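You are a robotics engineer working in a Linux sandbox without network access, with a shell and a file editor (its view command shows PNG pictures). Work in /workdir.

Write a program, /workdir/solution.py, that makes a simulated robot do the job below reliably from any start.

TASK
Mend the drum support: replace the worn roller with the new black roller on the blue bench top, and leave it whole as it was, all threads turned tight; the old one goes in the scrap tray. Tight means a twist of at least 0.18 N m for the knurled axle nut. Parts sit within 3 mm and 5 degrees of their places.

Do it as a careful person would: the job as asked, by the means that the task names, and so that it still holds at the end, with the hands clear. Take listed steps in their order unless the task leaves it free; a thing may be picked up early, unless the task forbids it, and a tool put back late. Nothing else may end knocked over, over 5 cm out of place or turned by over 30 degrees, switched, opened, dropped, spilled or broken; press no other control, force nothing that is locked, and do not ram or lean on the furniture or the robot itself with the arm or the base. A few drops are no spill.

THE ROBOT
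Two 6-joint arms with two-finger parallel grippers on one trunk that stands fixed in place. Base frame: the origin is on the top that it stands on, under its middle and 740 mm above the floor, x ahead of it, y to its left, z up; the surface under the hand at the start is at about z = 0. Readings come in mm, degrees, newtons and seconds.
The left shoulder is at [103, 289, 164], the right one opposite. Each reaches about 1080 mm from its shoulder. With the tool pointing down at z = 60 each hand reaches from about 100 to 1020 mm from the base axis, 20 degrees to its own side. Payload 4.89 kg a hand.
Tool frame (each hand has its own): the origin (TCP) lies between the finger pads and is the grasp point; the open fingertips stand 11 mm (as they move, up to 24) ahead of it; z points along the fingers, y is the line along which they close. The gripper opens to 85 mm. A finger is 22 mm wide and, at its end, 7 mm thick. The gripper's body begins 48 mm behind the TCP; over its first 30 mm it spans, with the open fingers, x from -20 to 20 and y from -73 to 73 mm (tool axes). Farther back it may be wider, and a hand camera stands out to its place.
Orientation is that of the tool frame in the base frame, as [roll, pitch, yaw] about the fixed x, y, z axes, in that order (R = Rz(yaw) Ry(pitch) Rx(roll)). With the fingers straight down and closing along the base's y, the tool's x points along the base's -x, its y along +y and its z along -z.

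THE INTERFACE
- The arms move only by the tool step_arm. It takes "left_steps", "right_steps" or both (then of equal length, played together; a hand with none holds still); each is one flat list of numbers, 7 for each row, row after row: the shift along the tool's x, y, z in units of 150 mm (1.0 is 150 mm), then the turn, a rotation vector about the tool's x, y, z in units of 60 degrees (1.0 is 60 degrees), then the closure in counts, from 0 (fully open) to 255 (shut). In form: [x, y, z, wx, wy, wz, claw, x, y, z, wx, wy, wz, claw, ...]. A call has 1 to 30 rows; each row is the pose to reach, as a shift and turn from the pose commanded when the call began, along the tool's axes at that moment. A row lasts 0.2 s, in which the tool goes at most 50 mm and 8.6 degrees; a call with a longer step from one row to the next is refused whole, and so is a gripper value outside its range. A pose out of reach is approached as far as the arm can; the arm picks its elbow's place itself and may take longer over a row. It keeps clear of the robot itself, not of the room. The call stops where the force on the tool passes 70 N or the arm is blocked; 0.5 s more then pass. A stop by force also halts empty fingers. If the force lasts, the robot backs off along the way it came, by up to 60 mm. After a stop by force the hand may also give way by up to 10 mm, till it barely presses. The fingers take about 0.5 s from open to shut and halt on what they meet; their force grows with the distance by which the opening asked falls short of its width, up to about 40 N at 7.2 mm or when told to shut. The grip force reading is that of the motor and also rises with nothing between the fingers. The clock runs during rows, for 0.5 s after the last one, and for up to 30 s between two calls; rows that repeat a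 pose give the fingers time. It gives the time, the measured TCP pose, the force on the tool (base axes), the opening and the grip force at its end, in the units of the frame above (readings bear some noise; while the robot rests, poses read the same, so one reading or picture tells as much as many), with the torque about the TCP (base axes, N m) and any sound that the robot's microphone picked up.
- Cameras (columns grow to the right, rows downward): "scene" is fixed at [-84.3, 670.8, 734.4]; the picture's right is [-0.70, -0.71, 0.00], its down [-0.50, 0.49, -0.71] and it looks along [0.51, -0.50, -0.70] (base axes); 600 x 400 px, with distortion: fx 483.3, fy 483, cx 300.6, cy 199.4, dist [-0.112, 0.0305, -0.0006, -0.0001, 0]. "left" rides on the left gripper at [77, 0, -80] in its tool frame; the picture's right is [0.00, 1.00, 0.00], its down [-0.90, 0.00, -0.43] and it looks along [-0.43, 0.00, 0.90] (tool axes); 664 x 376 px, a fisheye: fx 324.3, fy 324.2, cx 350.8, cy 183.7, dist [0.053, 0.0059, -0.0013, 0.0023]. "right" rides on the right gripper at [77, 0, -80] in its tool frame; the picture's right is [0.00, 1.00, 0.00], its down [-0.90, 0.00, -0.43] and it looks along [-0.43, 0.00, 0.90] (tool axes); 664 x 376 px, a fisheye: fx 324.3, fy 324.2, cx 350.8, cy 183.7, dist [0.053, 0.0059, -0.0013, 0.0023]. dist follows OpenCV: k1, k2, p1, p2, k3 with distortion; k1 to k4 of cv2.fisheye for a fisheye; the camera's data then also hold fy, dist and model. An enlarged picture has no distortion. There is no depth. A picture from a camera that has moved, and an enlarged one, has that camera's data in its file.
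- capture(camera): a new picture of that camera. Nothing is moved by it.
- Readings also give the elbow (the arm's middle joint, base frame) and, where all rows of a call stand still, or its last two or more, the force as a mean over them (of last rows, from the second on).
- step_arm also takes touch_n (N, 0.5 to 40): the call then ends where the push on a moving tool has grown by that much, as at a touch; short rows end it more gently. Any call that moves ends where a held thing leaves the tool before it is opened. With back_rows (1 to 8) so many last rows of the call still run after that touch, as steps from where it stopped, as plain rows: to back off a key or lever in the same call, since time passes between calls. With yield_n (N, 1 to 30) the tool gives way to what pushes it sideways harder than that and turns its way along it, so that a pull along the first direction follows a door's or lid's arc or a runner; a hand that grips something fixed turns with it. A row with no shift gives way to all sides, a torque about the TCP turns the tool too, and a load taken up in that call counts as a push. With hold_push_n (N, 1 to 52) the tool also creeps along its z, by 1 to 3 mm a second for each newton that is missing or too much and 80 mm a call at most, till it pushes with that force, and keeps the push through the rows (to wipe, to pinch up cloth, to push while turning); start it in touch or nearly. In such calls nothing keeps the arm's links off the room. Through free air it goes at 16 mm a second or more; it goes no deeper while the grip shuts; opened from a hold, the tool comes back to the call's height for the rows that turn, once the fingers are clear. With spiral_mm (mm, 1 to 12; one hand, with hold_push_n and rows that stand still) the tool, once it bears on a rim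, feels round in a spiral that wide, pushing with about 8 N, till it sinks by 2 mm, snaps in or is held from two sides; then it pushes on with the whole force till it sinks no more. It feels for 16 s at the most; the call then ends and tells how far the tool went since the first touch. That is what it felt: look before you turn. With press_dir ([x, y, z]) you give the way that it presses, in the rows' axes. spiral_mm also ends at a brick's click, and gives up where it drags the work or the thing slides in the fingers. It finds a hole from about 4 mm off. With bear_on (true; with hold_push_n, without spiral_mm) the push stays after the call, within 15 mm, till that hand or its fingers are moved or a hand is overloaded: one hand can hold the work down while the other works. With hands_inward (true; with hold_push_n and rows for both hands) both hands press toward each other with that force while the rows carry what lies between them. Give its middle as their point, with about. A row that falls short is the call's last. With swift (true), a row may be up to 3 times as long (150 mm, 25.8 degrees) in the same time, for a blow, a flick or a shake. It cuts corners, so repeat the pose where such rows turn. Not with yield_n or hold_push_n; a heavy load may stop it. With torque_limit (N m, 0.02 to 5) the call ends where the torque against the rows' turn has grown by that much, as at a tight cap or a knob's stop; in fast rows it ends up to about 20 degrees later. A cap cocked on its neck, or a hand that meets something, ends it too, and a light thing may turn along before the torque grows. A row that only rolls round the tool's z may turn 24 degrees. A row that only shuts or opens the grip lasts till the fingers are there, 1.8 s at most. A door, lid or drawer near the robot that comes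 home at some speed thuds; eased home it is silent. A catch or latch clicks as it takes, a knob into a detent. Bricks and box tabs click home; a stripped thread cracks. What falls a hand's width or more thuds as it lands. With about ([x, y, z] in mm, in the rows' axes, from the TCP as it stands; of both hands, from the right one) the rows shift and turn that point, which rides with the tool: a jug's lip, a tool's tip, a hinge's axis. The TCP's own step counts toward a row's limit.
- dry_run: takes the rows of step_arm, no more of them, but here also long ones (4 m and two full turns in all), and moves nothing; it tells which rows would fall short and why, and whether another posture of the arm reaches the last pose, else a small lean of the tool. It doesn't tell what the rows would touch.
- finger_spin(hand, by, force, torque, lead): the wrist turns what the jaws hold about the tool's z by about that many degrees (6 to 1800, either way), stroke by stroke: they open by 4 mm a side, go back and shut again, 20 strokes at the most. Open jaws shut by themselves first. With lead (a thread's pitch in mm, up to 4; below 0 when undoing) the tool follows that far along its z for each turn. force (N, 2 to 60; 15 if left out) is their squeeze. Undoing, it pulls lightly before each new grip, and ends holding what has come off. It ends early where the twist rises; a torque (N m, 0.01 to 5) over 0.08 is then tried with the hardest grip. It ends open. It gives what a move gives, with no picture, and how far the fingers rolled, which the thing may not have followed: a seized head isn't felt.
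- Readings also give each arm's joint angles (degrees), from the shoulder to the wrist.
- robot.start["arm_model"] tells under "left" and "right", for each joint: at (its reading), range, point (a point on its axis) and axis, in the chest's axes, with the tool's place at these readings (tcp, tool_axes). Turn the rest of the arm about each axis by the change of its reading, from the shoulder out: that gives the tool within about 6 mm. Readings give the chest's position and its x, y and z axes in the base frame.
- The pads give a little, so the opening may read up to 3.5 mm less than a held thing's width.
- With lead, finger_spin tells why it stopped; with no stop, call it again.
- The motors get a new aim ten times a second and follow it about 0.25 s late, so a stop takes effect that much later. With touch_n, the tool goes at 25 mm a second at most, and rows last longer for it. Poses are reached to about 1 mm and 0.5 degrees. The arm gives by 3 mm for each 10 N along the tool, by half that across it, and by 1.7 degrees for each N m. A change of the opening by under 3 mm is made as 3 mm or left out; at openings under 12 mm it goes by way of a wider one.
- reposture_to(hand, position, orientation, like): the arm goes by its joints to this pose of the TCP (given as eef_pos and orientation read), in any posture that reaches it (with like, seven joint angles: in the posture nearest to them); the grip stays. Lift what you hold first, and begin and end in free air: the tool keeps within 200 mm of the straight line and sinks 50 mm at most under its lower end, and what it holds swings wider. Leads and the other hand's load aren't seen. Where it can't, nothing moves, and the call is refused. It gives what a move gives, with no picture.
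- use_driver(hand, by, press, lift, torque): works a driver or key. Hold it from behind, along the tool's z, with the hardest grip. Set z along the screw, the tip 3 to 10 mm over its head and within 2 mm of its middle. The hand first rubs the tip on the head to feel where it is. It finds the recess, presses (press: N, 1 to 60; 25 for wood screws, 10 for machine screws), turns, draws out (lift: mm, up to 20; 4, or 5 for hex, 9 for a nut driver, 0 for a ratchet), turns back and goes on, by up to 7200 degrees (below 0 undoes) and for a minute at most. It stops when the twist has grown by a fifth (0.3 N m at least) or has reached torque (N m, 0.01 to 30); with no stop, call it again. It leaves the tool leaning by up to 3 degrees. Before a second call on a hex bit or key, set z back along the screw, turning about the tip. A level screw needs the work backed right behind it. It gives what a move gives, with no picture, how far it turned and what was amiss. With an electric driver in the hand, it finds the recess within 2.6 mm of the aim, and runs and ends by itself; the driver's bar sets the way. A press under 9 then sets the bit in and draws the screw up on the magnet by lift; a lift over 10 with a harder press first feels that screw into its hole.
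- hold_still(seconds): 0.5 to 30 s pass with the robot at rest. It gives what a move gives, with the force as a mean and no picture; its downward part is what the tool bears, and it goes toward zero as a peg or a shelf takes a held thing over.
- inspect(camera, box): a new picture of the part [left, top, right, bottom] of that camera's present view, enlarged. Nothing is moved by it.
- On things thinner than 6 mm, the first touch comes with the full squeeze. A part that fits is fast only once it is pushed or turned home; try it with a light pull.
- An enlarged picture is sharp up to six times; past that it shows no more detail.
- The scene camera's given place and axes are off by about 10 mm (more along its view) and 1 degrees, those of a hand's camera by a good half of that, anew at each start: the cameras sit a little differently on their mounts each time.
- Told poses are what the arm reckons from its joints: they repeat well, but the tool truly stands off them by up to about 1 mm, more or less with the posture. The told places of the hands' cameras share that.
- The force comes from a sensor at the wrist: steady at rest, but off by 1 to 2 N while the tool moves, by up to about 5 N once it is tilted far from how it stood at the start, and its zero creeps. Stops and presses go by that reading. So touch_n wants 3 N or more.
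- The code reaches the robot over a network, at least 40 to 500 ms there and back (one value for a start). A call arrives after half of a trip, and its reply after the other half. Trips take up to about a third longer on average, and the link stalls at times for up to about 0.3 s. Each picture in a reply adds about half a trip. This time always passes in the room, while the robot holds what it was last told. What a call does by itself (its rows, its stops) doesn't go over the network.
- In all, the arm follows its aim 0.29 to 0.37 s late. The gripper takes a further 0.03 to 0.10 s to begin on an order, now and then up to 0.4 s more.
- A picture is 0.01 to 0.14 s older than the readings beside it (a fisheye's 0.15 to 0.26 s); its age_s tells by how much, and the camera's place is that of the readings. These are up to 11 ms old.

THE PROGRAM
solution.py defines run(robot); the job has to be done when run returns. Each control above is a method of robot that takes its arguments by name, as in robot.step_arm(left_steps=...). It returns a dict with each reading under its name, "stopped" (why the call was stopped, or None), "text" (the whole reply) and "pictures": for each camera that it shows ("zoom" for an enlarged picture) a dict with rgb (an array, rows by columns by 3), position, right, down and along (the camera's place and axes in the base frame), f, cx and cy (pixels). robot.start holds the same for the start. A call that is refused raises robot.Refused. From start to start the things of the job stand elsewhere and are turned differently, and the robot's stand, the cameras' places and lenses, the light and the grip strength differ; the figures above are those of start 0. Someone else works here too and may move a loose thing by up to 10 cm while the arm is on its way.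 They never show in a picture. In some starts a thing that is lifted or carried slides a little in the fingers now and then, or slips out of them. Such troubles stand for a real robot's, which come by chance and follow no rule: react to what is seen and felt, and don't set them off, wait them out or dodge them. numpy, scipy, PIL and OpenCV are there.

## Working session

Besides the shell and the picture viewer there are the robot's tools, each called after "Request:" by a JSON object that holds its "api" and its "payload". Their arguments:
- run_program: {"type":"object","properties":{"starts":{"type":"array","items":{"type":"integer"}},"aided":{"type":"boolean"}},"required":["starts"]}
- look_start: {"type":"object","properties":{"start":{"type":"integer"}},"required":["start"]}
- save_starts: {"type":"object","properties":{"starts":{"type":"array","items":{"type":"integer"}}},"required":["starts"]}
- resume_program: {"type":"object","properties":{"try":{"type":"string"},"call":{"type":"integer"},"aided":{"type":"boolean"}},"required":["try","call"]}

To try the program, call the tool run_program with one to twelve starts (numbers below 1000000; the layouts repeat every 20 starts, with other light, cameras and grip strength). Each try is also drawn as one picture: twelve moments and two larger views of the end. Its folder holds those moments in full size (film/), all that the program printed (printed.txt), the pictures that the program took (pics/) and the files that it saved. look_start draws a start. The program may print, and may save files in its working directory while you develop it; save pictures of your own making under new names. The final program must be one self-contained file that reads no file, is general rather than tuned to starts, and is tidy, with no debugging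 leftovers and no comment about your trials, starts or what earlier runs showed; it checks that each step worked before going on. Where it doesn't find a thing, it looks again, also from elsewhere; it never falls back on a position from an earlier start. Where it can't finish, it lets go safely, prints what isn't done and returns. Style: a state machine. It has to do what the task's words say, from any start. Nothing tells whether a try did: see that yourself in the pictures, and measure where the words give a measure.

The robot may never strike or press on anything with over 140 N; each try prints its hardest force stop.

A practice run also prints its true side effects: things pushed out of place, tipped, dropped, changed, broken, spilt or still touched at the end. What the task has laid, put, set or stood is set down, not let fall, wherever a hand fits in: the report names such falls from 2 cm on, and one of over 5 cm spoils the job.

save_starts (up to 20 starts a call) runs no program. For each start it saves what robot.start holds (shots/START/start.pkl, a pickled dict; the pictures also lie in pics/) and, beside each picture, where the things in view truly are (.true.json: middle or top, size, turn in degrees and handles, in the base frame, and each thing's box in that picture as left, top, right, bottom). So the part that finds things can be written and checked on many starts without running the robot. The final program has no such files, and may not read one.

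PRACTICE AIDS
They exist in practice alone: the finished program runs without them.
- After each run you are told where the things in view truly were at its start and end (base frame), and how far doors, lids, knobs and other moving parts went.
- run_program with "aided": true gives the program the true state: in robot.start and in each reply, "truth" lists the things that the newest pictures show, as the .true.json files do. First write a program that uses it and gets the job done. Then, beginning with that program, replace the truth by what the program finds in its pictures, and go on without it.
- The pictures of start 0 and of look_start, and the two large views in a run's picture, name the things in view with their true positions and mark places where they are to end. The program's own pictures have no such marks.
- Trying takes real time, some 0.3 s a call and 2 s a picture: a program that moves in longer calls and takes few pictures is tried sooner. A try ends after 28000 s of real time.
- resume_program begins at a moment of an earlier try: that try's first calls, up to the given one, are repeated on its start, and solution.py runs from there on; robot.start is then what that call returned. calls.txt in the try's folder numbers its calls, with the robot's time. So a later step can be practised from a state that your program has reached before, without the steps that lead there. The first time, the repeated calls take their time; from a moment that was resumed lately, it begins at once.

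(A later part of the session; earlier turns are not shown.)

```bash
cd /workdir; ls dev runs | head -80; wc -l dev/*.py solution.py
```

```text
dev:
base.py
build.py
data.py
dbg.py
e1.py
e10.py
e11.py
e2.py
e3.py
e4.py
e5.py
e6.py
e7.py
e8.py
e9.py
head.py
log.sh
mock.py
mont.py
off.py
p1_vision.py
p2_hand.py
p3_job.py
t1.py
t2.py
t3.py
t_col.py
t_geo.py
t_scan.py
x1.py

runs:
002_start0
003_start0
004_start0
005_start1
006_start0
007_start0
008_start0
009_start0
010_start0
011_start1
011_start12
011_start16
011_start7
012_start2
012_start23
012_start24
012_start25
012_start26
012_start33
012_start34
012_start39
013_start0
014_start0
015_start5
016_start41
016_start42
016_start43
016_start44
016_start47
016_start52
016_start53
016_start59
    61 dev/base.py
    10 dev/build.py
    12 dev/data.py
    38 dev/dbg.py
    20 dev/e1.py
    25 dev/e10.py
    25 dev/e11.py
    31 dev/e2.py
    11 dev/e3.py
    26 dev/e4.py
    31 dev/e5.py
    26 dev/e6.py
    24 dev/e7.py
    12 dev/e8.py
    28 dev/e9.py
    14 dev/head.py
    22 dev/mock.py
    14 dev/mont.py
    47 dev/off.py
   327 dev/p1_vision.py
   192 dev/p2_hand.py
   530 dev/p3_job.py
    24 dev/t1.py
    11 dev/t2.py
     8 dev/t3.py
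    12 dev/t_col.py
    38 dev/t_geo.py
    18 dev/t_scan.py
     9 dev/x1.py
  1102 solution.py
  2748 total
```

```bash
cd /workdir; cat dev/head.py dev/p1_vision.py
```

```text
"""Mend the drum support: swap its worn roller for the new one.

The left hand does the work and finds everything with its own camera; the right one waits out of the way.
Job is a state machine: each state is a method that returns the next state. Lengths are mm, angles degrees.
"""
import itertools
import math
from collections import Counter, namedtuple
from functools import cached_property

import cv2
import numpy as np
from scipy.spatial.transform import Rotation

# ---------------------------------------------------------------- geometry

UP = np.array([0.0, 0.0, 1.0])


def spin(degrees):
    """Rotation about the vertical."""
    c, s = math.cos(math.radians(degrees)), math.sin(math.radians(degrees))
    return np.array([[c, -s, 0], [s, c, 0], [0, 0, 1.0]])


def lean(degrees):
    """Rotation about y: it tips the vertical toward +x."""
    c, s = math.cos(math.radians(degrees)), math.sin(math.radians(degrees))
    return np.array([[c, 0, s], [0, 1.0, 0], [-s, 0, c]])


def turn(vector):
    """Rotation from a rotation vector in degrees."""
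    return cv2.Rodrigues(np.radians(np.asarray(vector, float)))[0]


def at(place, z):
    return np.array([place[0], place[1], z], float)


def apart(a, b):
    """Distance on the bench."""
    return math.hypot(a[0] - b[0], a[1] - b[1])


def heading(vector):
    return math.degrees(math.atan2(vector[1], vector[0]))


def wrap(degrees):
    return (degrees + 180) % 360 - 180


def circle(radius, z, count, middle=(0, 0)):
    """Points and tangents of a level circle."""
    a = (np.arange(count) + 0.5) * 2 * np.pi / count
    points = np.c_[middle[0] + radius * np.cos(a), middle[1] + radius * np.sin(a), np.full(count, z)]
    return points, np.c_[-np.sin(a), np.cos(a), np.zeros(count)]


def segment(a, b, count):
    """Points and tangents of a straight edge."""
    a, b = np.array(a, float), np.array(b, float)
    return np.linspace(a, b, count), np.tile((b - a) / np.linalg.norm(b - a), (count, 1))


def joined(curves):
    return np.vstack([c[0] for c in curves]), np.vstack([c[1] for c in curves])


# ---------------------------------------------------------------- the things of the job

class Part:
    """A turned part, described about its middle with its axis along z."""

    def __init__(self, name, profile, bore, seat, depth, closed=False):
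        self.name, self.bore, self.closed = name, bore, closed
        self.radius, self.height = np.max(profile, 0)
        self.profile = np.array(profile) - (0, self.height / 2)     # corners (radius, z) from the bottom up
        self.seat = seat                        # height of its middle when it sits on the axle
        self.depth = depth                      # how far its middle lies ahead of the TCP when it is held
        self.opening = 2 * self.radius + 14     # of the fingers that come to take it

    def outline(self, eye):
        """Points and tangents of the edges that show from eye, which is given in the part's own axes."""
        radii, levels = self.profile.T
        curves = [circle(radius, z, 72) for radius, z in self.profile] + [circle(self.bore, levels[0], 36)]
        if not self.closed:
            curves.append(circle(self.bore, levels[-1], 36))
        distance = math.hypot(eye[0], eye[1])
        for (radius, low), (upper, high) in zip(self.profile, self.profile[1:]):
            if radius == upper and distance > 1.05 * radius:
                count = int(11 * (high - low) / radius * distance / np.linalg.norm(eye))
                for side in (-1, 1):
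                    foot = spin(heading(eye) + side * math.degrees(math.acos(radius / distance))) @ (radius, 0, 0)
                    curves.append(segment(at(foot, low), at(foot, high), count))
        points, tangents = joined(curves)
        rays = (eye - points) / np.linalg.norm(eye - points, axis=1, keepdims=True)
        way = points + np.geomspace(0.3, 30, 12)[:, None, None] * rays
        solid = np.interp(way[..., 2], levels + 1e-6 * np.arange(len(levels)), radii, 0, 0)
        seen = (np.hypot(way[..., 0], way[..., 1]) > solid - 0.02).all(0)
        return points[seen], tangents[seen]


ROLLER = [(19, 0), (19, 1), (28, 1), (28, 25), (19, 25), (19, 26)]
CAP = Part('fluff cap', [(9, 0), (9, 14.25), (7.05, 17.5)], 4.1, 79.2, 17.5, closed=True)
NUT = Part('knurled nut', [(9.3, 0), (9.3, 4), (14.7, 4), (14.7, 15)], 4.3, 59.9, 19.0)
RING = Part('keeper ring', [(16, 0), (16, 9)], 4.3, 48.0, 20.5)
WORN = Part('worn roller', ROLLER, 6.3, 29.0, 13.0)
NEW = Part('new roller', ROLLER, 6.3, 29.0, 13.0)


class Pinched:
    """A part between the fingers, whose pads spoil the edges beside them."""

    def __init__(self, part):
        self.part = part

    def outline(self, eye):
        points, tangents = self.part.outline(eye)
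        free = np.abs(points[:, 1]) < 0.8 * self.part.radius
        return points[free], tangents[free]


class Plate:
    """The bracket's plate about the worn roller's axle, with x toward the flange; end is the side of its near end."""
    SPAN, END, HALF, TOP = 160.0, 59.9, 34.9, 7.0
    HOLE_X, HOLE_Y, HOLE_R = 18.0, 47.1, 4.15

    def __init__(self, end=1):
        self.end = end

    def outline(self, _):
        holes = [circle(self.HOLE_R, self.TOP, 28, (x, self.HOLE_Y)) for x in (-self.HOLE_X, self.HOLE_X)]
        front = segment((-self.HALF, -70, self.TOP), (-self.HALF, self.END - 2, self.TOP), 40)
        across = segment((2 - self.HALF, self.END, self.TOP), (self.HALF - 6, self.END, self.TOP), 24)
        return [curve * (1, self.end, 1) for curve in joined(holes + [front, across])]


# ---------------------------------------------------------------- pictures

def camera_axes(picture):
    return np.array([picture['right'], picture['down'], picture['along']], float).T


class View:
    """An undistorted picture with its camera; mount is the camera's shift and turn from where it is told to be."""

    def __init__(self, picture, mount):
        self.rgb = cv2.GaussianBlur(picture['rgb'].astype(np.float32), (0, 0), 0.8)
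        self.lens = np.array([[picture['f'], 0, picture['cx']], [0, picture['f'], picture['cy']], [0, 0, 1.0]])
        self.told_eye = np.array(picture['position'], float)
        self.told_axes = camera_axes(picture)
        self.eye, self.axes = self.mounted(mount)

    def mounted(self, mount):
        return self.told_eye + self.told_axes @ mount[:3], self.told_axes @ turn(mount[3:])

    def sight(self, place, axes, mount=None):
        """The projection and the camera's place in the frame of a thing at place."""
        eye, own = (self.eye, self.axes) if mount is None else self.mounted(mount)
        return self.lens @ own.T @ axes, axes.T @ (eye - place)

    def pixel(self, points):
        return project((self.lens @ self.axes.T, self.eye), points)

    def onto(self, pixels, z):
        """Where the rays through pixels meet the level z."""
        pixels = np.asarray(pixels, float)
        rays = np.concatenate([pixels, np.ones(pixels.shape[:-1] + (1,))], -1) @ (self.axes @ np.linalg.inv(self.lens)).T
        return self.eye + rays * ((z - self.eye[2]) / np.minimum(rays[..., 2:], -1e-3))

    def colours(self, points):
        return sample(self.rgb, self.pixel(points))

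    @cached_property
    def kinds(self):
        """For each kind of colour a map: 1 where the picture has it, else -1."""
        r, g, b = np.moveaxis(np.log(self.rgb + 10), 2, 0)
        blue = b - r > 0.12
        light = self.rgb.mean(2) / (np.percentile(self.rgb.mean(2)[blue], 60) if blue.any() else 90)
        red = r - g > 0.8
        yellow = (g - b > 0.72) & (r - g < 0.45)
        brown = (r - g > 0.21) & ~(red | yellow | blue)
        plain = ~(blue | red | yellow | brown)
        masks = dict(blue=blue, red=red, yellow=yellow, brown=brown, pale=plain & (light > 0.95),
                     grey=plain & (light > 0.25) & (light < 0.95), dark=(plain & (light < 0.6)) | (light < 0.2))
        return {kind: 2 * mask.astype(np.float32) - 1 for kind, mask in masks.items()}

    @cached_property
    def grain(self):
        """The way that edges run, as a doubled angle: two maps that vanish where there is no edge."""
        soft = cv2.GaussianBlur(self.rgb, (0, 0), 1.7)
        gx, gy = cv2.Sobel(soft, -1, 1, 0, scale=0.125), cv2.Sobel(soft, -1, 0, 1, scale=0.125)
        xx, yy, xy = (gx * gx).sum(2), (gy * gy).sum(2), (gx * gy).sum(2)
        total = xx + yy + (0.035 * (soft.mean(2) + 25)) ** 2
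        return (xx - yy) / total, 2 * xy / total


def project(sight, points):
    q = (np.asarray(points, float) - sight[1]) @ sight[0].T
    return q[..., :2] / np.maximum(q[..., 2:], 1e-3)


def sample(image, pixels):
    """Bilinear values at pixels, zero outside the picture."""
    flat = np.clip(pixels.reshape(-1, 2), -9, 9999).astype(np.float32)
    grid = np.resize(flat, (len(flat) // 1000 + 1, 1000, 2))
    values = cv2.remap(image, grid, None, cv2.INTER_LINEAR).reshape((-1,) + image.shape[2:])
    return values[:len(flat)].reshape(pixels.shape[:-1] + image.shape[2:])


def evidence(views, kind, points):
    """From -1 to 1: whether the pictures show that colour at points ("not blue": any other); 0 if they can't tell."""
    sign = -1 if kind.startswith('not ') else 1
    total, seen = 0, 0
    for view in views:
        pixels = view.pixel(points)
        shown = sample(np.ones_like(view.kinds['dark']), pixels)
        total, seen = total + shown * sample(view.kinds[kind.split()[-1]], pixels), seen + shown
    return sign * total / np.maximum(seen, 1)


def scan(views, probes, middle, reach, step, yaws=(0,)):
    """The place within reach of middle, the turn and the score (up to 1) at which probes suit the pictures best."""
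    count = int(reach / step)
    margin = int(max(np.linalg.norm(points, axis=1).max() for _, _, points in probes) / step) + 1
    ticks = step * np.arange(-count - margin, count + margin + 1)
    x, y = np.meshgrid(middle[0] + ticks, middle[1] + ticks, indexing='ij')
    layers = [cv2.GaussianBlur(evidence(views, kind, np.dstack([x, y, 0 * x + z])).astype(np.float32), (0, 0), 0.7)
              for kind, z, _ in probes]
    size = 2 * count + 1
    scores = np.zeros((len(yaws), size, size), np.float32)
    for score, yaw in zip(scores, yaws):
        for layer, (_, _, points) in zip(layers, probes):
            for i, j in np.round(points @ spin(yaw)[:2, :2].T / step).astype(int) + margin:
                score += layer[i:i + size, j:j + size] / len(points) / len(probes)
    best = np.array(np.unravel_index(scores.argmax(), scores.shape))
    top = np.argwhere(scores > scores.max() - 0.02)
    k, i, j = top[(np.abs(top - best) <= 4).all(1)].mean(0)
    return at(middle, 0) + step * np.array([i - count, j - count, 0]), np.interp(k, range(len(yaws)), yaws), scores.max()


def drawn(shape, sight):
    """A shape's edge points with their pixels and normals in the picture."""
    points, tangents = shape.outline(sight[1])
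    pixels = project(sight, points)
    along = project(sight, points + 0.05 * tangents) - pixels
    along /= np.linalg.norm(along, axis=1, keepdims=True) + 1e-9
    return points, pixels, along[:, ::-1] * (1, -1)


def best_shift(view, shape, sight, reach):
    """The shift in pixels, within reach, that lays a shape's outline best on the picture's edges, and its score."""
    _, pixels, normals = drawn(shape, sight)
    keep = slice(None, None, 1 + len(pixels) // 140)
    pixels, (nx, ny) = pixels[keep], normals[keep].T
    steps = 2.0 * np.arange(-(reach // 2), reach // 2 + 1)
    shifts = np.stack(np.meshgrid(steps, steps), -1).reshape(-1, 2)
    trial = pixels[None] + shifts[:, None]
    scores = (sample(view.grain[0], trial) @ (nx * nx - ny * ny) + sample(view.grain[1], trial) @ (2 * nx * ny))
    return shifts[scores.argmax()], scores.max() / len(pixels)


def edges_near(view, pixels, normals, reach):
    """The strongest edge along each normal: its offset in pixels and a weight from 0 to 1."""
    offsets = np.arange(-reach - 1.5, reach + 1.6, 0.5)
    lines = pixels[:, None] + offsets[None, :, None] * normals[:, None]
    inside = ((lines > 1) & (lines < np.array(view.rgb.shape[1::-1]) - 2)).all((1, 2))
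    rgb = sample(view.rgb, lines)
    slope = np.linalg.norm(rgb[:, 4:] - rgb[:, :-4], axis=2) / 2
    contrast = slope / (rgb[:, 2:-2].mean(2) + 25)
    peak = (slope[:, 1:-1] >= slope[:, :-2]) & (slope[:, 1:-1] > slope[:, 2:])
    merit = peak * np.sqrt(contrast[:, 1:-1]) * np.exp(-0.5 * (offsets[3:-3] / reach) ** 2)
    row, k = np.arange(len(pixels)), merit.argmax(1) + 1
    a, b, c = slope[row, k - 1], slope[row, k], slope[row, k + 1]
    offset = offsets[k + 2] + 0.5 * np.clip((a - c) / np.minimum(2 * (a - 2 * b + c), -1e-6), -0.5, 0.5)
    return offset, np.clip((contrast[row, k] - 0.04) / 0.08, 0, 1) * inside * peak[row, k - 1]


def fit(start, spread, items, sights, shifts=None, reaches=(7, 4, 3, 2.5)):
    """Adjust parameters until the outlines lie on the pictures' edges.

    items holds (view, shape) pairs and sights(parameters) their projections; spread says how far each parameter
    may be from start; shifts are first guesses in pixels. Returns the parameters and, for each item, the share of
    its outline that was found.
    """
    start, spread = np.array(start, float), np.array(spread, float)
    x = start.copy()
    for stage, reach in enumerate(((0,) if shifts is not None else ()) + tuple(reaches)):
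        marks = []
        for k, ((view, shape), sight) in enumerate(zip(items, sights(x))):
            points, pixels, normals = drawn(shape, sight)
            offset, weight = edges_near(view, pixels, normals, reach) if reach else (normals @ shifts[k], 0 * pixels[:, 0] + 1)
            marks.append((points, normals, np.sum(pixels * normals, 1) + offset, weight))
        weight = np.concatenate([m[3] for m in marks])

        def misfit(y):
            return np.concatenate([np.sum(project(s, m[0]) * m[1], 1) - m[2] for s, m in zip(sights(y), marks)])

        for _ in range(4):
            r = misfit(x)
            slopes = np.array([misfit(x + 0.01 * d) - r for d in np.eye(len(x))]).T / 0.01
            w = weight / (1 + (r / (0.4 * reach)) ** 2) ** 2 if reach else 0.1 * weight
            x -= np.linalg.solve(slopes.T * w @ slopes + np.diag(4 / spread ** 2), slopes.T * w @ r + 4 * (x - start) / spread ** 2)
    found = (np.abs(misfit(x)) < 2) * np.minimum(1, 3 * weight)
    return x, [part.mean() for part in np.split(found, np.cumsum([len(m[0]) for m in marks])[:-1])]


# ---------------------------------------------------------------- colour patterns: (kind, height, points) about a thing's middle

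def round_about(radius, count=12):
    return circle(radius, 0, count)[0][:, :2]


def lattice(xs, ys):
    return np.array([(x, y) for x in xs for y in ys], float)


def frame(x, y):
    return np.vstack([lattice((-x, x), np.linspace(-y, y, 6)), lattice(np.linspace(-x, x, 6), (-y, y))])


BRACKET_PATTERN = [
    ('pale', 8, lattice((-27, 0, 27), (-132, -30, 0, 30, 132))),
    ('not blue', 8, frame(30, 135)),
    ('blue', 8, np.vstack([lattice((-44, 48), (-130, -30, 0, 30, 130)), lattice((-20, 0, 20), (-148, 148))]))]
TRAY_PATTERN = [('red', 28, frame(64, 49)), ('red', 28, frame(30, 20)), ('not red', 28, frame(78, 63))]
TRAY_SIDES_PATTERN = [('red', 28, frame(64, 49)), ('not red', 28, frame(78, 63))]
SEATED_CAP_PATTERN = [('yellow', 86, round_about(4)), ('not yellow', 82, round_about(14))]
LEAFLET_PATTERN = [
    ('blue', 0, lattice((-8,), np.linspace(-200, 200, 21))),
    ('pale', 8, lattice((6,), np.linspace(-200, 200, 21))),
    ('not blue', 40, lattice((29,), (-202, -190, 190, 202))),
    ('not pale', 15, lattice((11,), (-240, -222, 222, 240)))]
PATTERNS = {
    CAP: [('yellow', 13, round_about(4)), ('not yellow', 9, round_about(15)), ('blue', 0, round_about(28))],
    NUT: [('grey', 15, round_about(10)), ('not blue', 8, round_about(12)), ('blue', 8, round_about(24))],
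    RING: [('yellow', 9, round_about(11)), ('not yellow', 9, round_about(1.5)), ('blue', 4, round_about(25))],
    WORN: [('brown', 26, round_about(24)), ('not dark', 26, round_about(13)), ('not brown', 13, round_about(42))],
    NEW: [('pale', 26, round_about(12)), ('dark', 26, round_about(24)), ('blue', 13, round_about(44))]}
```

```bash
cd /workdir; cat dev/p2_hand.py
```

```text
# ---------------------------------------------------------------- the hand and the room that it needs

class Trouble(Exception):
    """A step did not work out as meant."""


class Slipped(Trouble):
    """The held part has left the fingers."""


class GiveUp(Exception):
    """The job cannot be finished."""


class Pose(namedtuple('Pose', 'place yaw tilt')):
    """A pose of the TCP with a level closing axis. In its axes z runs up the tool and the camera is at -x."""

    @property
    def axes(self):
        return spin(self.yaw) @ lean(self.tilt)

    def at_height(self, z):
        return Pose(at(self.place, z), self.yaw, self.tilt)

    def raised(self, rise):
        return self.at_height(self.place[2] + rise)

    def toward(self, goal, step, degrees=8):
        """Evenly spaced poses up to goal."""
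        turning = abs(goal.yaw - self.yaw) + abs(goal.tilt - self.tilt)
        count = max(1, math.ceil(np.linalg.norm(goal.place - self.place) / step), math.ceil(turning / degrees))
        return [Pose(*(a + (b - a) * k / count for a, b in zip(self, goal))) for k in range(1, count + 1)]


class Block:
    """An upright obstacle: a rectangle widened by radius, with a top that may slope along its x."""

    def __init__(self, place, top, radius=0.0, half=(0, 0), yaw=0.0, slope=0.0):
        self.place, self.top, self.radius, self.half, self.yaw, self.slope = at(place, 0), top, radius, half, yaw, slope

    def distance(self, points):
        own = (points - self.place) @ spin(self.yaw)
        beside = np.linalg.norm(np.maximum(np.abs(own[:, :2]) - self.half, 0), axis=1) - self.radius
        return np.maximum(beside, (own[:, 2] - self.top - self.slope * own[:, 0]) / math.hypot(1, self.slope))


def fingertip(gap):
    """How far the fingertips stand ahead of the TCP."""
    return np.interp(gap, (18, 30, 56, 85), (24.4, 23.6, 19.9, 11.0))


def hull(gap):
    """Points on the gripper and its camera, in a pose's axes."""
    tip, half, wide = -fingertip(gap), gap / 2, np.interp(gap, (30, 85), (66, 74))
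    boxes = [((-97, -37), (-14, 14), (80, 114)), ((30, 53), (-25, 25), (80, 120)), ((-38, 38), (-38, 38), (92, 190))]
    for side in (-1, 1):
        boxes += [((-11, 11), (side * half, side * (half + 7)), (tip, tip + 7)),
                  ((-12, 12), (side * half, side * (half + 14)), (tip + 7, 15)),
                  ((-18, 18), (side * half, side * (half + 14 + wide) / 2), (15, 33)),
                  ((-20, 20), (side * 15, side * wide), (33, 92))]
    return np.vstack([list(itertools.product(*(np.linspace(a, b, 2 + int(abs(b - a) / 22)) for a, b in box)))
                      for box in boxes])


class Hand:
    """One arm with its gripper and camera."""
    FLIP = np.diag([-1.0, 1.0, -1.0])       # from a pose's axes to the tool's
    WRIST_RANGE = 165.0

    def __init__(self, robot, side):
        self.robot, self.side, self.sign = robot, side, 1 if side == 'left' else -1
        self.foot = np.array(robot.start['arm_model'][side]['point'][0], float)
        self.lens = robot.start['pictures'][side]
        self.reading, self.opening, self.width = robot.start, 85.0, None
        self.axes = self.read_axes()
        self.eye = self.axes.T @ (np.array(self.lens['position']) - self.place)
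        self.eye_axes = self.axes.T @ camera_axes(self.lens)

    def read(self, name):
        return np.array(self.reading[f'{self.side}_{name}'], float)

    def read_axes(self):
        return Rotation.from_euler('xyz', self.read('orientation'), degrees=True).as_matrix() @ self.FLIP

    @property
    def place(self):
        return self.read('eef_pos')

    @property
    def gap(self):
        return float(self.read('finger_gap'))

    @property
    def pose(self):
        """The measured place with the commanded turn; its yaw counts whole turns of the wrist."""
        rough = self.swing(self.place) + self.sign * self.read('joint angles')[6]
        yaw = rough + wrap(heading(self.axes[:, 1]) - 90 - rough)
        x, _, z = spin(yaw).T @ self.axes[:, 2]
        return Pose(self.place, yaw, math.degrees(math.atan2(x, z)))

    def swing(self, place):
        """The heading of the arm's plane with the wrist over place: the middle of the hand's range of yaw."""
        return heading(place - self.foot) + self.sign * math.degrees(math.asin(134 / max(apart(place, self.foot), 135)))

    def wrist(self, pose):
        """The middles of the wrist's housings."""
        centre = pose.place + 242 * pose.axes[:, 2]
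        across = spin(self.swing(centre))[:, 1]
        second = centre - 100 * np.cross(across, pose.axes[:, 2])
        return np.array([centre, second, second + self.sign * 65 * across, second + self.sign * 130 * across])

    def clearance(self, poses, gap, blocks):
        """The least distance from the hand and wrist, at these poses, to the blocks."""
        own = hull(gap)
        if self.width:
            own = np.vstack([own, circle(self.width / 2, -29, 12)[0]])
        points = np.vstack([pose.place + own @ pose.axes.T for pose in poses])
        wrists = np.vstack([self.wrist(pose) for pose in poses])
        return min([999] + [min(block.distance(points).min(), block.distance(wrists).min() - 45) for block in blocks])

    def rows(self, poses):
        tool = self.axes @ self.FLIP
        return [[*tool.T @ (pose.place - self.place) / 150,
                 *Rotation.from_matrix(tool.T @ pose.axes @ self.FLIP).as_rotvec(degrees=True) / 60] for pose in poses]

    def steps(self, rows):
        claw = 255 * (85 - self.opening) / 85
        return {f'{self.side}_steps': [float(value) for row in rows for value in (*row, claw)]}

    def reaches(self, goals):
        """Whether the arm can go through these poses, one after the other."""
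        poses = [pose for a, b in zip([self.pose] + goals, goals) for pose in a.toward(b, 400, 90)]
        return 'short' not in self.robot.dry_run(**self.steps(self.rows(poses)))['text']

    def play(self, rows, **options):
        """One call of step_arm; returns whether it was stopped."""
        self.reading = self.robot.step_arm(**self.steps(rows), **options)
        dbg_call(self, rows, options)  #dbg
        self.axes = self.axes @ self.FLIP @ turn(60 * np.array(rows[-1][3:])) @ self.FLIP
        if Rotation.from_matrix(self.axes.T @ self.read_axes()).magnitude() > math.radians(1.2):
            self.axes = self.read_axes()
        if self.width and self.gap < self.width - 3.5:
            self.width = None
            raise Slipped('it slipped out of the fingers')
        if 'short by' in self.reading['text'] or (self.reading['stopped'] and not options):
            raise Trouble('the arm was held up on its way')
        return bool(self.reading['stopped'])

    def move(self, goal, step=36.0, **options):
        """Go straight to goal, step mm a row; returns whether a touch ended it."""
        poses = self.pose.toward(goal, step)
        count = math.ceil(len(poses) / 22)
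        for k in range(count):
            some = poses[k * len(poses) // count:(k + 1) * len(poses) // count]
            if self.play(self.rows(some + some[-1:]), **options):
                return True
        return False

    def roll(self, degrees, rise=0.0, **options):
        """Turn about the tool, anticlockwise from above, while rising; returns whether it was stopped."""
        count = max(1, math.ceil(abs(degrees) / 23))
        return self.play([[0, 0, -rise * k / count / 150, 0, 0, -degrees * k / count / 60]
                          for k in range(1, count + 1)], **options)

    def stay(self, count=1, **options):
        return self.play([[0] * 6] * count, **options)

    def open(self, gap):
        self.opening, self.width = gap, None
        self.stay()

    def grip(self, width):
        """Shut the fingers; returns whether they hold something of that width."""
        self.opening = 0.0
        self.stay()
        if abs(self.gap - width) < 2.5:
            self.width = self.gap
        return self.width is not None

    def look(self, half, point=None):
        """An undistorted picture, half radians to each side of point or of the camera's axis."""
        middle = np.array([self.lens['cx'], self.lens['cy']])
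        if point is not None:
            x, y, z = self.eye_axes.T @ (self.axes.T @ (point - self.place) - self.eye)
            middle = middle + self.lens['f'] * np.array([math.atan2(x, z), math.atan2(y, z)])
        size = self.lens['rgb'].shape[1::-1]
        box = np.clip([middle - half * self.lens['f'], middle + half * self.lens['f']], 0, size)
        picture = self.robot.inspect(camera=self.side, box=[int(v) for v in box.ravel()])['pictures']['zoom']
        # The camera's place is reckoned from the TCP's, so that what it sees is in the frame that the hand moves in.
        return {**picture, 'position': self.place + camera_axes(picture) @ self.eye_axes.T @ self.eye}
```

```bash
cd /workdir; sed -n 1,330p dev/p3_job.py
```

```text
# ---------------------------------------------------------------- the job

HOVER = 135.0           # height of the TCP for looking and carrying
AXLE_TIP = 80.0
TRAY_FLOOR = 4.0
PITCH, THREAD_TURNS = 1.25, 6.0
STROKE = 2 * Hand.WRIST_RANGE
TIGHT = 0.32            # N m
WIDE, CLOSE = 0.8, 0.43
WAITING = Pose(np.array([300.0, -200.0, 650.0]), 0, 0)
VANTAGES = [Pose(np.array(place, float), yaw, tilt) for place, yaw, tilt in (
    ((350, 190, 380), 0, 12), ((360, -30, 360), 0, 12), ((480, 300, 380), 0, 12), ((470, -170, 340), 0, 0),
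    ((330, 330, 330), 0, 20), ((400, 100, 360), -90, 12), ((400, 0, 340), 80, 0), ((560, 50, 400), 0, 25))]
YAWS = range(-240, 181, 15)
MENDED = [NEW, RING, NUT, CAP]

Spot = namedtuple('Spot', 'place yaw')
Grip = namedtuple('Grip', 'offset pitch')       # a held part's middle and lean, in the hand's axes


class Job:
    def __init__(self, robot):
        self.hand, self.other = Hand(robot, 'left'), Hand(robot, 'right')
        self.mount, self.calibrated = np.zeros(6), False
        self.overview = []                      # the wide pictures of the last survey
        self.plate = self.axle = self.tray = self.leaflet = None
        self.stack = [WORN, RING, NUT, CAP]     # what is on the axle, from the bottom up
        self.loose = {NEW: None}                # where the parts on the bench are
        self.part = None                        # the part being worked on
        self.grip = None
        self.scrapped = self.tight = False
        self.visits = Counter()

    def run(self):
        state = self.prepare
        try:
            while state:
                self.visits[state.__name__, self.part] += 1
                if self.visits[state.__name__, self.part] > 8:
                    raise GiveUp(f'no headway in the step "{state.__name__}"')
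                dbg('==', state.__name__, self.part and self.part.name, self.hand.reading['time'])  #dbg
                try:
                    state = state()
                except Trouble as trouble:
                    print(f'{self.part.name if self.part else "Setting up"}: {trouble}.')
                    state = self.recover
        except GiveUp as reason:
            self.give_up(reason)

    # ------------------------------------------------------------ seeing

    def view(self, half, point=None):
        return View(self.hand.look(half, point), self.mount)

    def take_stock(self):
        """Find the things of the job in the overview; returns the names of those that do not show."""
        views = [View(picture, self.mount) for picture in self.overview]

        def best(pattern, step, yaws=(0,)):
            return max((scan([view], pattern, (320, 40), 480, step, yaws) for view in views), key=lambda found: found[2])

        missing = []
        place, yaw, score = best(BRACKET_PATTERN, 4, np.arange(-60, 61, 3))
        dbg('bracket', place, yaw, score)  #dbg
        if score > 0.72:
            ends = {end: place + spin(yaw) @ (0, end * Plate.SPAN / 2, 0) for end in (-1, 1)}
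            self.plate = self.plate or Plate(max(ends, key=lambda end: evidence(
                views, 'brown', circle(24, 42, 24, ends[end])[0]).mean()))
            self.axle = Spot(ends[self.plate.end], yaw)
        else:
            missing.append('drum support')
        place, yaw, score = scan(views, LEAFLET_PATTERN, (450, 50), 380, 4, np.arange(-40, 41, 2))
        dbg('leaflet', place, yaw, score)  #dbg
        if score > 0.5:
            self.leaflet = Spot(place, yaw)
        place, yaw, score = best(TRAY_PATTERN, 4, np.arange(-90, 90, 5))
        dbg('tray', place, yaw, score)  #dbg
        if score > 0.75:
            self.tray = Spot(place, yaw)
        elif not self.scrapped:
            missing.append('scrap tray')
        for part in self.loose:
            place, _, score = best(PATTERNS[part], 3)
            dbg(part.name, place, score)  #dbg
            if score > 0.7:
                self.loose[part] = place
            elif part is self.part or self.loose[part] is None:
                missing.append(part.name)
        return missing

    def find_plate(self, view):
        """Measure anew where the axle stands, from the bracket's plate about it."""
        def sights(x):
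            return [view.sight(at(x, 0), spin(x[2]))]

        start = [*self.axle.place[:2], self.axle.yaw]
        shift, _ = best_shift(view, self.plate, sights(start)[0], 60)
        x, (share,) = fit(start, (15, 15, 4), [(view, self.plate)], sights, [shift])
        dbg('plate', x, share)  #dbg
        if share < 0.4:
            raise Trouble('the bracket is not where it was')
        self.axle = Spot(at(x, 0), x[2])

    def find_standing(self, view, part, place, floor=0.0):
        """The exact place of a part that stands near place, or None."""
        rough, _, score = scan([view], [(kind, z + floor, points) for kind, z, points in PATTERNS[part]], place, 60, 1.5)

        def sights(x):
            return [view.sight(at(x, floor + part.height / 2), np.eye(3))]

        shift, _ = best_shift(view, part, sights(rough)[0], 20)
        x, (share,) = fit(rough[:2], (8, 8), [(view, part)], sights, [shift])
        dbg('standing', part.name, rough, score, x, share)  #dbg
        return at(x, 0) if score > 0.5 and share > 0.4 else None

    def find_on_axle(self, view, part):
        """The height of a part's middle on the axle, or None."""
        def sights(x):
            return [view.sight(x, np.eye(3))]

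        heights = np.arange(part.seat - 2, AXLE_TIP + part.height / 2 + 2, 1.0)
        scores = [best_shift(view, part, sights(at(self.axle.place, z))[0], 2)[1] for z in heights]
        x, (share,) = fit(at(self.axle.place, heights[np.argmax(scores)]), (0.5, 0.5, 3), [(view, part)], sights)
        dbg('on axle', part.name, x - at(self.axle.place, part.seat), max(scores), share)  #dbg
        return x[2] if share > 0.4 else None

    def find_grip(self, view):
        """How the held part sits in the fingers, or None. The cap is too small for its distance to be seen well."""
        pose, shape = self.hand.pose, Pinched(self.part)

        def sights(x):
            return [view.sight(pose.place + pose.axes @ x[:3], pose.axes @ lean(x[3]))]

        start, spread = [*self.grip.offset, self.grip.pitch], (6, 1, 0.03 if self.part is CAP else 3, 8)
        shift, _ = best_shift(view, shape, sights(start)[0], 50)
        x, (share,) = fit(start, spread, [(view, shape)], sights, [shift], (10, 7, 4, 3, 2.5))
        dbg('grip', self.part.name, x, share, 'was', np.array(start), 'vs axle', (pose.place + pose.axes @ x[:3] - self.axle.place)[:2])  #dbg
        return Grip(x[:3], x[3]) if share > 0.5 else None

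    # ------------------------------------------------------------ finding the way

    def blocks(self, with_stack=True):
        """All that the hand has to keep clear of, but for the part being worked on."""
        blocks = [Block(place, part.height, part.radius) for part, place in self.loose.items()
                  if place is not None and part is not self.part]
        if self.leaflet:
            place, yaw = self.leaflet
            blocks.append(Block(place + spin(yaw) @ (97, 0, 0), 135, half=(100, 214), yaw=yaw, slope=1.37))
        if self.tray:
            place, yaw = self.tray
            for middle, half in (((68, 0), (3, 55)), ((0, 53), (70, 3))):
                blocks += [Block(place + side * spin(yaw) @ at(middle, 0), 29, half=half, yaw=yaw) for side in (-1, 1)]
        if self.axle:
            place, yaw = self.axle
            span = spin(yaw) @ (0, -self.plate.end * Plate.SPAN, 0)
            blocks.append(Block(place + span / 2, 20 if with_stack else 8, half=(37, 140), yaw=yaw))
            for axle in [place + span] + [place] * with_stack:
                blocks += [Block(axle, 43, 28), Block(axle, 68, 16), Block(axle, 89, 9)]
        return blocks

    def routes(self, goal):
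        """Ways to goal that keep clear of everything, the plainest first."""
        here, blocks = self.hand.pose, self.blocks()
        for rise in (0, 70, 140, 210):
            z = max(here.place[2], goal.place[2], HOVER - 2) + rise
            a, b = here.at_height(z), goal.at_height(z)
            ways = [[a, b], [a, Pose(a.place, b.yaw, b.tilt), b], [a, Pose(b.place, a.yaw, a.tilt), b]]
            if rise == 0 and here.place[2] > HOVER - 5:
                ways[0] = []
            for way in ways:
                stops = [here] + way + [goal]
                legs = [(p, q) for p, q in zip(stops, stops[1:]) if len(p.toward(q, 3, 1)) > 1 or q is goal]
                poses = [pose for p, q in legs for pose in p.toward(q, 25, 15) if pose.place[2] > HOVER - 5]
                if self.hand.clearance(poses + [goal], max(self.hand.opening, self.hand.gap), blocks) > 10:
                    yield [q for _, q in legs]

    def travel(self, goal, then=()):
        """Go to goal if there is a way, and the poses in then are in reach from it; returns whether it went."""
        for route in itertools.islice(self.routes(goal), 0, 6, 2):
            if self.hand.reaches(route + list(then)):
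                for pose in route:
                    self.hand.move(pose)
                return True
        return False

    def holding(self, middle, yaw, tilt):
        """The pose that takes the part with its middle there, with the fingers off the bench."""
        pose = Pose(middle + self.part.depth * spin(yaw) @ lean(tilt) @ UP, yaw, tilt)
        return pose.raised(max(0, 1.5 - (pose.place + hull(2 * self.part.radius) @ pose.axes.T)[:, 2].min()))

    def carrying(self, middle, yaw, slant=0):
        """The pose that has the held part's middle there, and the part upright but for slant."""
        pose = Pose(middle, yaw, slant - self.grip.pitch)
        return Pose(middle - pose.axes @ self.grip.offset, pose.yaw, pose.tilt)

    def ranked(self, poses):
        """Those of the poses that leave room for the open fingers, the most comfortable first."""
        hand, blocks, costs = self.hand, self.blocks(), {}
        for k, pose in enumerate(poses):
            wrist = hand.wrist(pose)[0]
            if abs(pose.yaw - hand.swing(wrist)) < hand.WRIST_RANGE and apart(wrist, hand.foot) > 250:
                room = hand.clearance([pose, pose.raised(40), pose.at_height(HOVER)], self.part.opening, blocks)
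                cramped = 12 * max(0, 14 - room) + 3 * max(0, 275 - apart(wrist, hand.foot))
                if room > 2:
                    costs[k] = abs(pose.yaw) / 2 + cramped + 3 * abs(pose.tilt) + 150 * (abs(pose.tilt) > 5)
        return [poses[k] for k in sorted(costs, key=costs.get)]

    def hover_for(self, poses, limit=40):
        """Go to hover over the best of the poses that is in reach, and return it; None if there is none."""
        for pose in self.ranked(poses)[:limit]:
            if self.hand.reaches([pose.at_height(250), pose]) and self.travel(pose.at_height(HOVER), [pose]):
                dbg('hover for', *pose)  #dbg
                return pose
        return None

    def over_axle(self):
        """Hover over the axle and look at it."""
        yaw = self.axle.yaw
        if not any(self.travel(Pose(at(self.axle.place, HOVER), yaw + aside, 0)) for aside in (0, -30, 30)):
            raise Trouble('the axle is out of reach')
        view = self.view(CLOSE, at(self.axle.place, 75))
        self.find_plate(view)
        return view

    def lower(self, goal):
        """Feel the way down to goal with nothing expected in between; the last stretch corrects the aim."""
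        for pose in (goal.raised(8), goal):
            if self.hand.move(pose, touch_n=5):
                raise Trouble('the hand met something on its way down')

    def take(self, pose, middle):
        """Go down round the part and grip it."""
        self.lower(pose)
        if not self.hand.grip(2 * self.part.radius):
            raise Trouble('the fingers did not find it')
        self.grip = Grip(pose.axes.T @ (middle - self.hand.place), -pose.tilt)

    def set_down(self, pose):
        """Lower the held part till it stands, about at pose, then let go and rise."""
        self.lower(pose.raised(5))
        if not self.hand.move(pose.raised(-6), 1.5, touch_n=3):
            raise Trouble('it met nothing to stand on')
        dbg('set down', self.hand.place - pose.place)  #dbg
        self.hand.open(self.part.opening)
        self.hand.move(self.hand.pose.at_height(HOVER), 25)

    # ------------------------------------------------------------ states: getting ready

    def prepare(self):
        for hand in (self.other, self.hand):
            hand.move(Pose(at(hand.place, 400), 0, 0))
        self.other.move(WAITING)
        return self.survey

    def survey(self):
        """Look over the bench, from more places as long as something is missing."""
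        self.overview, missing = [], ['bench']
        for vantage in VANTAGES:
            if self.travel(vantage):
                self.overview.append(self.hand.look(WIDE))
                missing = self.take_stock() if len(self.overview) > 1 else missing
            if not missing:
                return self.choose if self.calibrated else self.calibrate
        raise GiveUp('could not find the ' + ' and the '.join(missing))

    def calibrate(self):
        """Learn how the camera sits on the hand, from views of the worn roller's cap and plate from several sides."""
        place, yaw = self.axle
        views = []
        for pose in [Pose(at(place + spin(yaw) @ (0, -45, 0), 215), yaw, 0)] + [
                Pose(at(place, HOVER), yaw + aside, 0) for aside in (-100, 70, 0)]:
            if self.travel(pose):
                views.append(self.view(CLOSE, at(place, 60)))
        if len(views) < 3:
            raise Trouble('the axle is out of reach')
        items = [(view, shape) for shape in (CAP, self.plate) for view in views]

        def sights(x):
            return [view.sight(at(x[6:8], CAP.seat * (shape is CAP)), spin(x[8]), x[:6]) for view, shape in items]

        start, spread = [*self.mount, *place[:2], yaw], (6, 6, 6, 0.7, 0.7, 0.7, 15, 15, 4)
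        caps = [scan([view], SEATED_CAP_PATTERN, place, 45, 1)[0] for view in views]
        shifts = [view.pixel(at(cap, 84)) - view.pixel(at(place, 84)) for view, cap in zip(views, caps)]
        rough, _ = fit(start, spread, items[:len(views)], sights, shifts, ())
        shifts = [best_shift(view, shape, sight, 30 if shape is CAP else 60)[0] for (view, shape), sight in zip(items, sights(rough))]
        x, shares = fit(rough, spread, items, sights, shifts, (10, 7, 4, 3, 2.5))
        dbg('calibrated', rough, x, np.array(shares))  #dbg
        if np.median(shares) < 0.5 or min(shares) < 0.25:
            raise Trouble('the views of the axle do not agree')
        self.mount, self.calibrated = x[:6], True
        self.take_stock()
        self.axle = Spot(at(x[6:8], 0), x[8])
        return self.choose

    def choose(self):
        """Settle what is next."""
        top = self.stack[-1] if self.stack else None
        wanted = MENDED[len(self.stack):][:1] if self.scrapped else []
        if self.hand.width:
            return self.scrap if self.part is WORN else self.put_on if self.part in wanted else self.park
        if self.stack != MENDED[:len(self.stack)]:
            self.part = top
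            return self.unscrew if top is NUT else self.take_off
        if top is NUT and not self.tight:
            self.part = top
            return self.screw_on
        if self.stack == MENDED:
            return self.finish
        self.part = wanted[0] if wanted else WORN
        return self.pick_up

    # ------------------------------------------------------------ states: taking apart

    def take_on_axle(self, end=None):
        """Grip the topmost part on the axle; with end, the wrist starts at that end of its range."""
        part, hand = self.part, self.hand
        hand.opening = part.opening
        height = self.find_on_axle(self.over_axle(), part)
        if height is None:
            self.stack.pop()
            self.loose[part] = None
            raise Trouble('it does not show on the axle')
        middle = at(self.axle.place, part.seat if abs(height - part.seat) < 1 else height)
        if end:
            hand.roll(hand.swing(hand.place) + end * hand.WRIST_RANGE - hand.pose.yaw)
        self.take(Pose(middle + part.depth * UP, hand.pose.yaw, 0), middle)

    def take_off(self):
```

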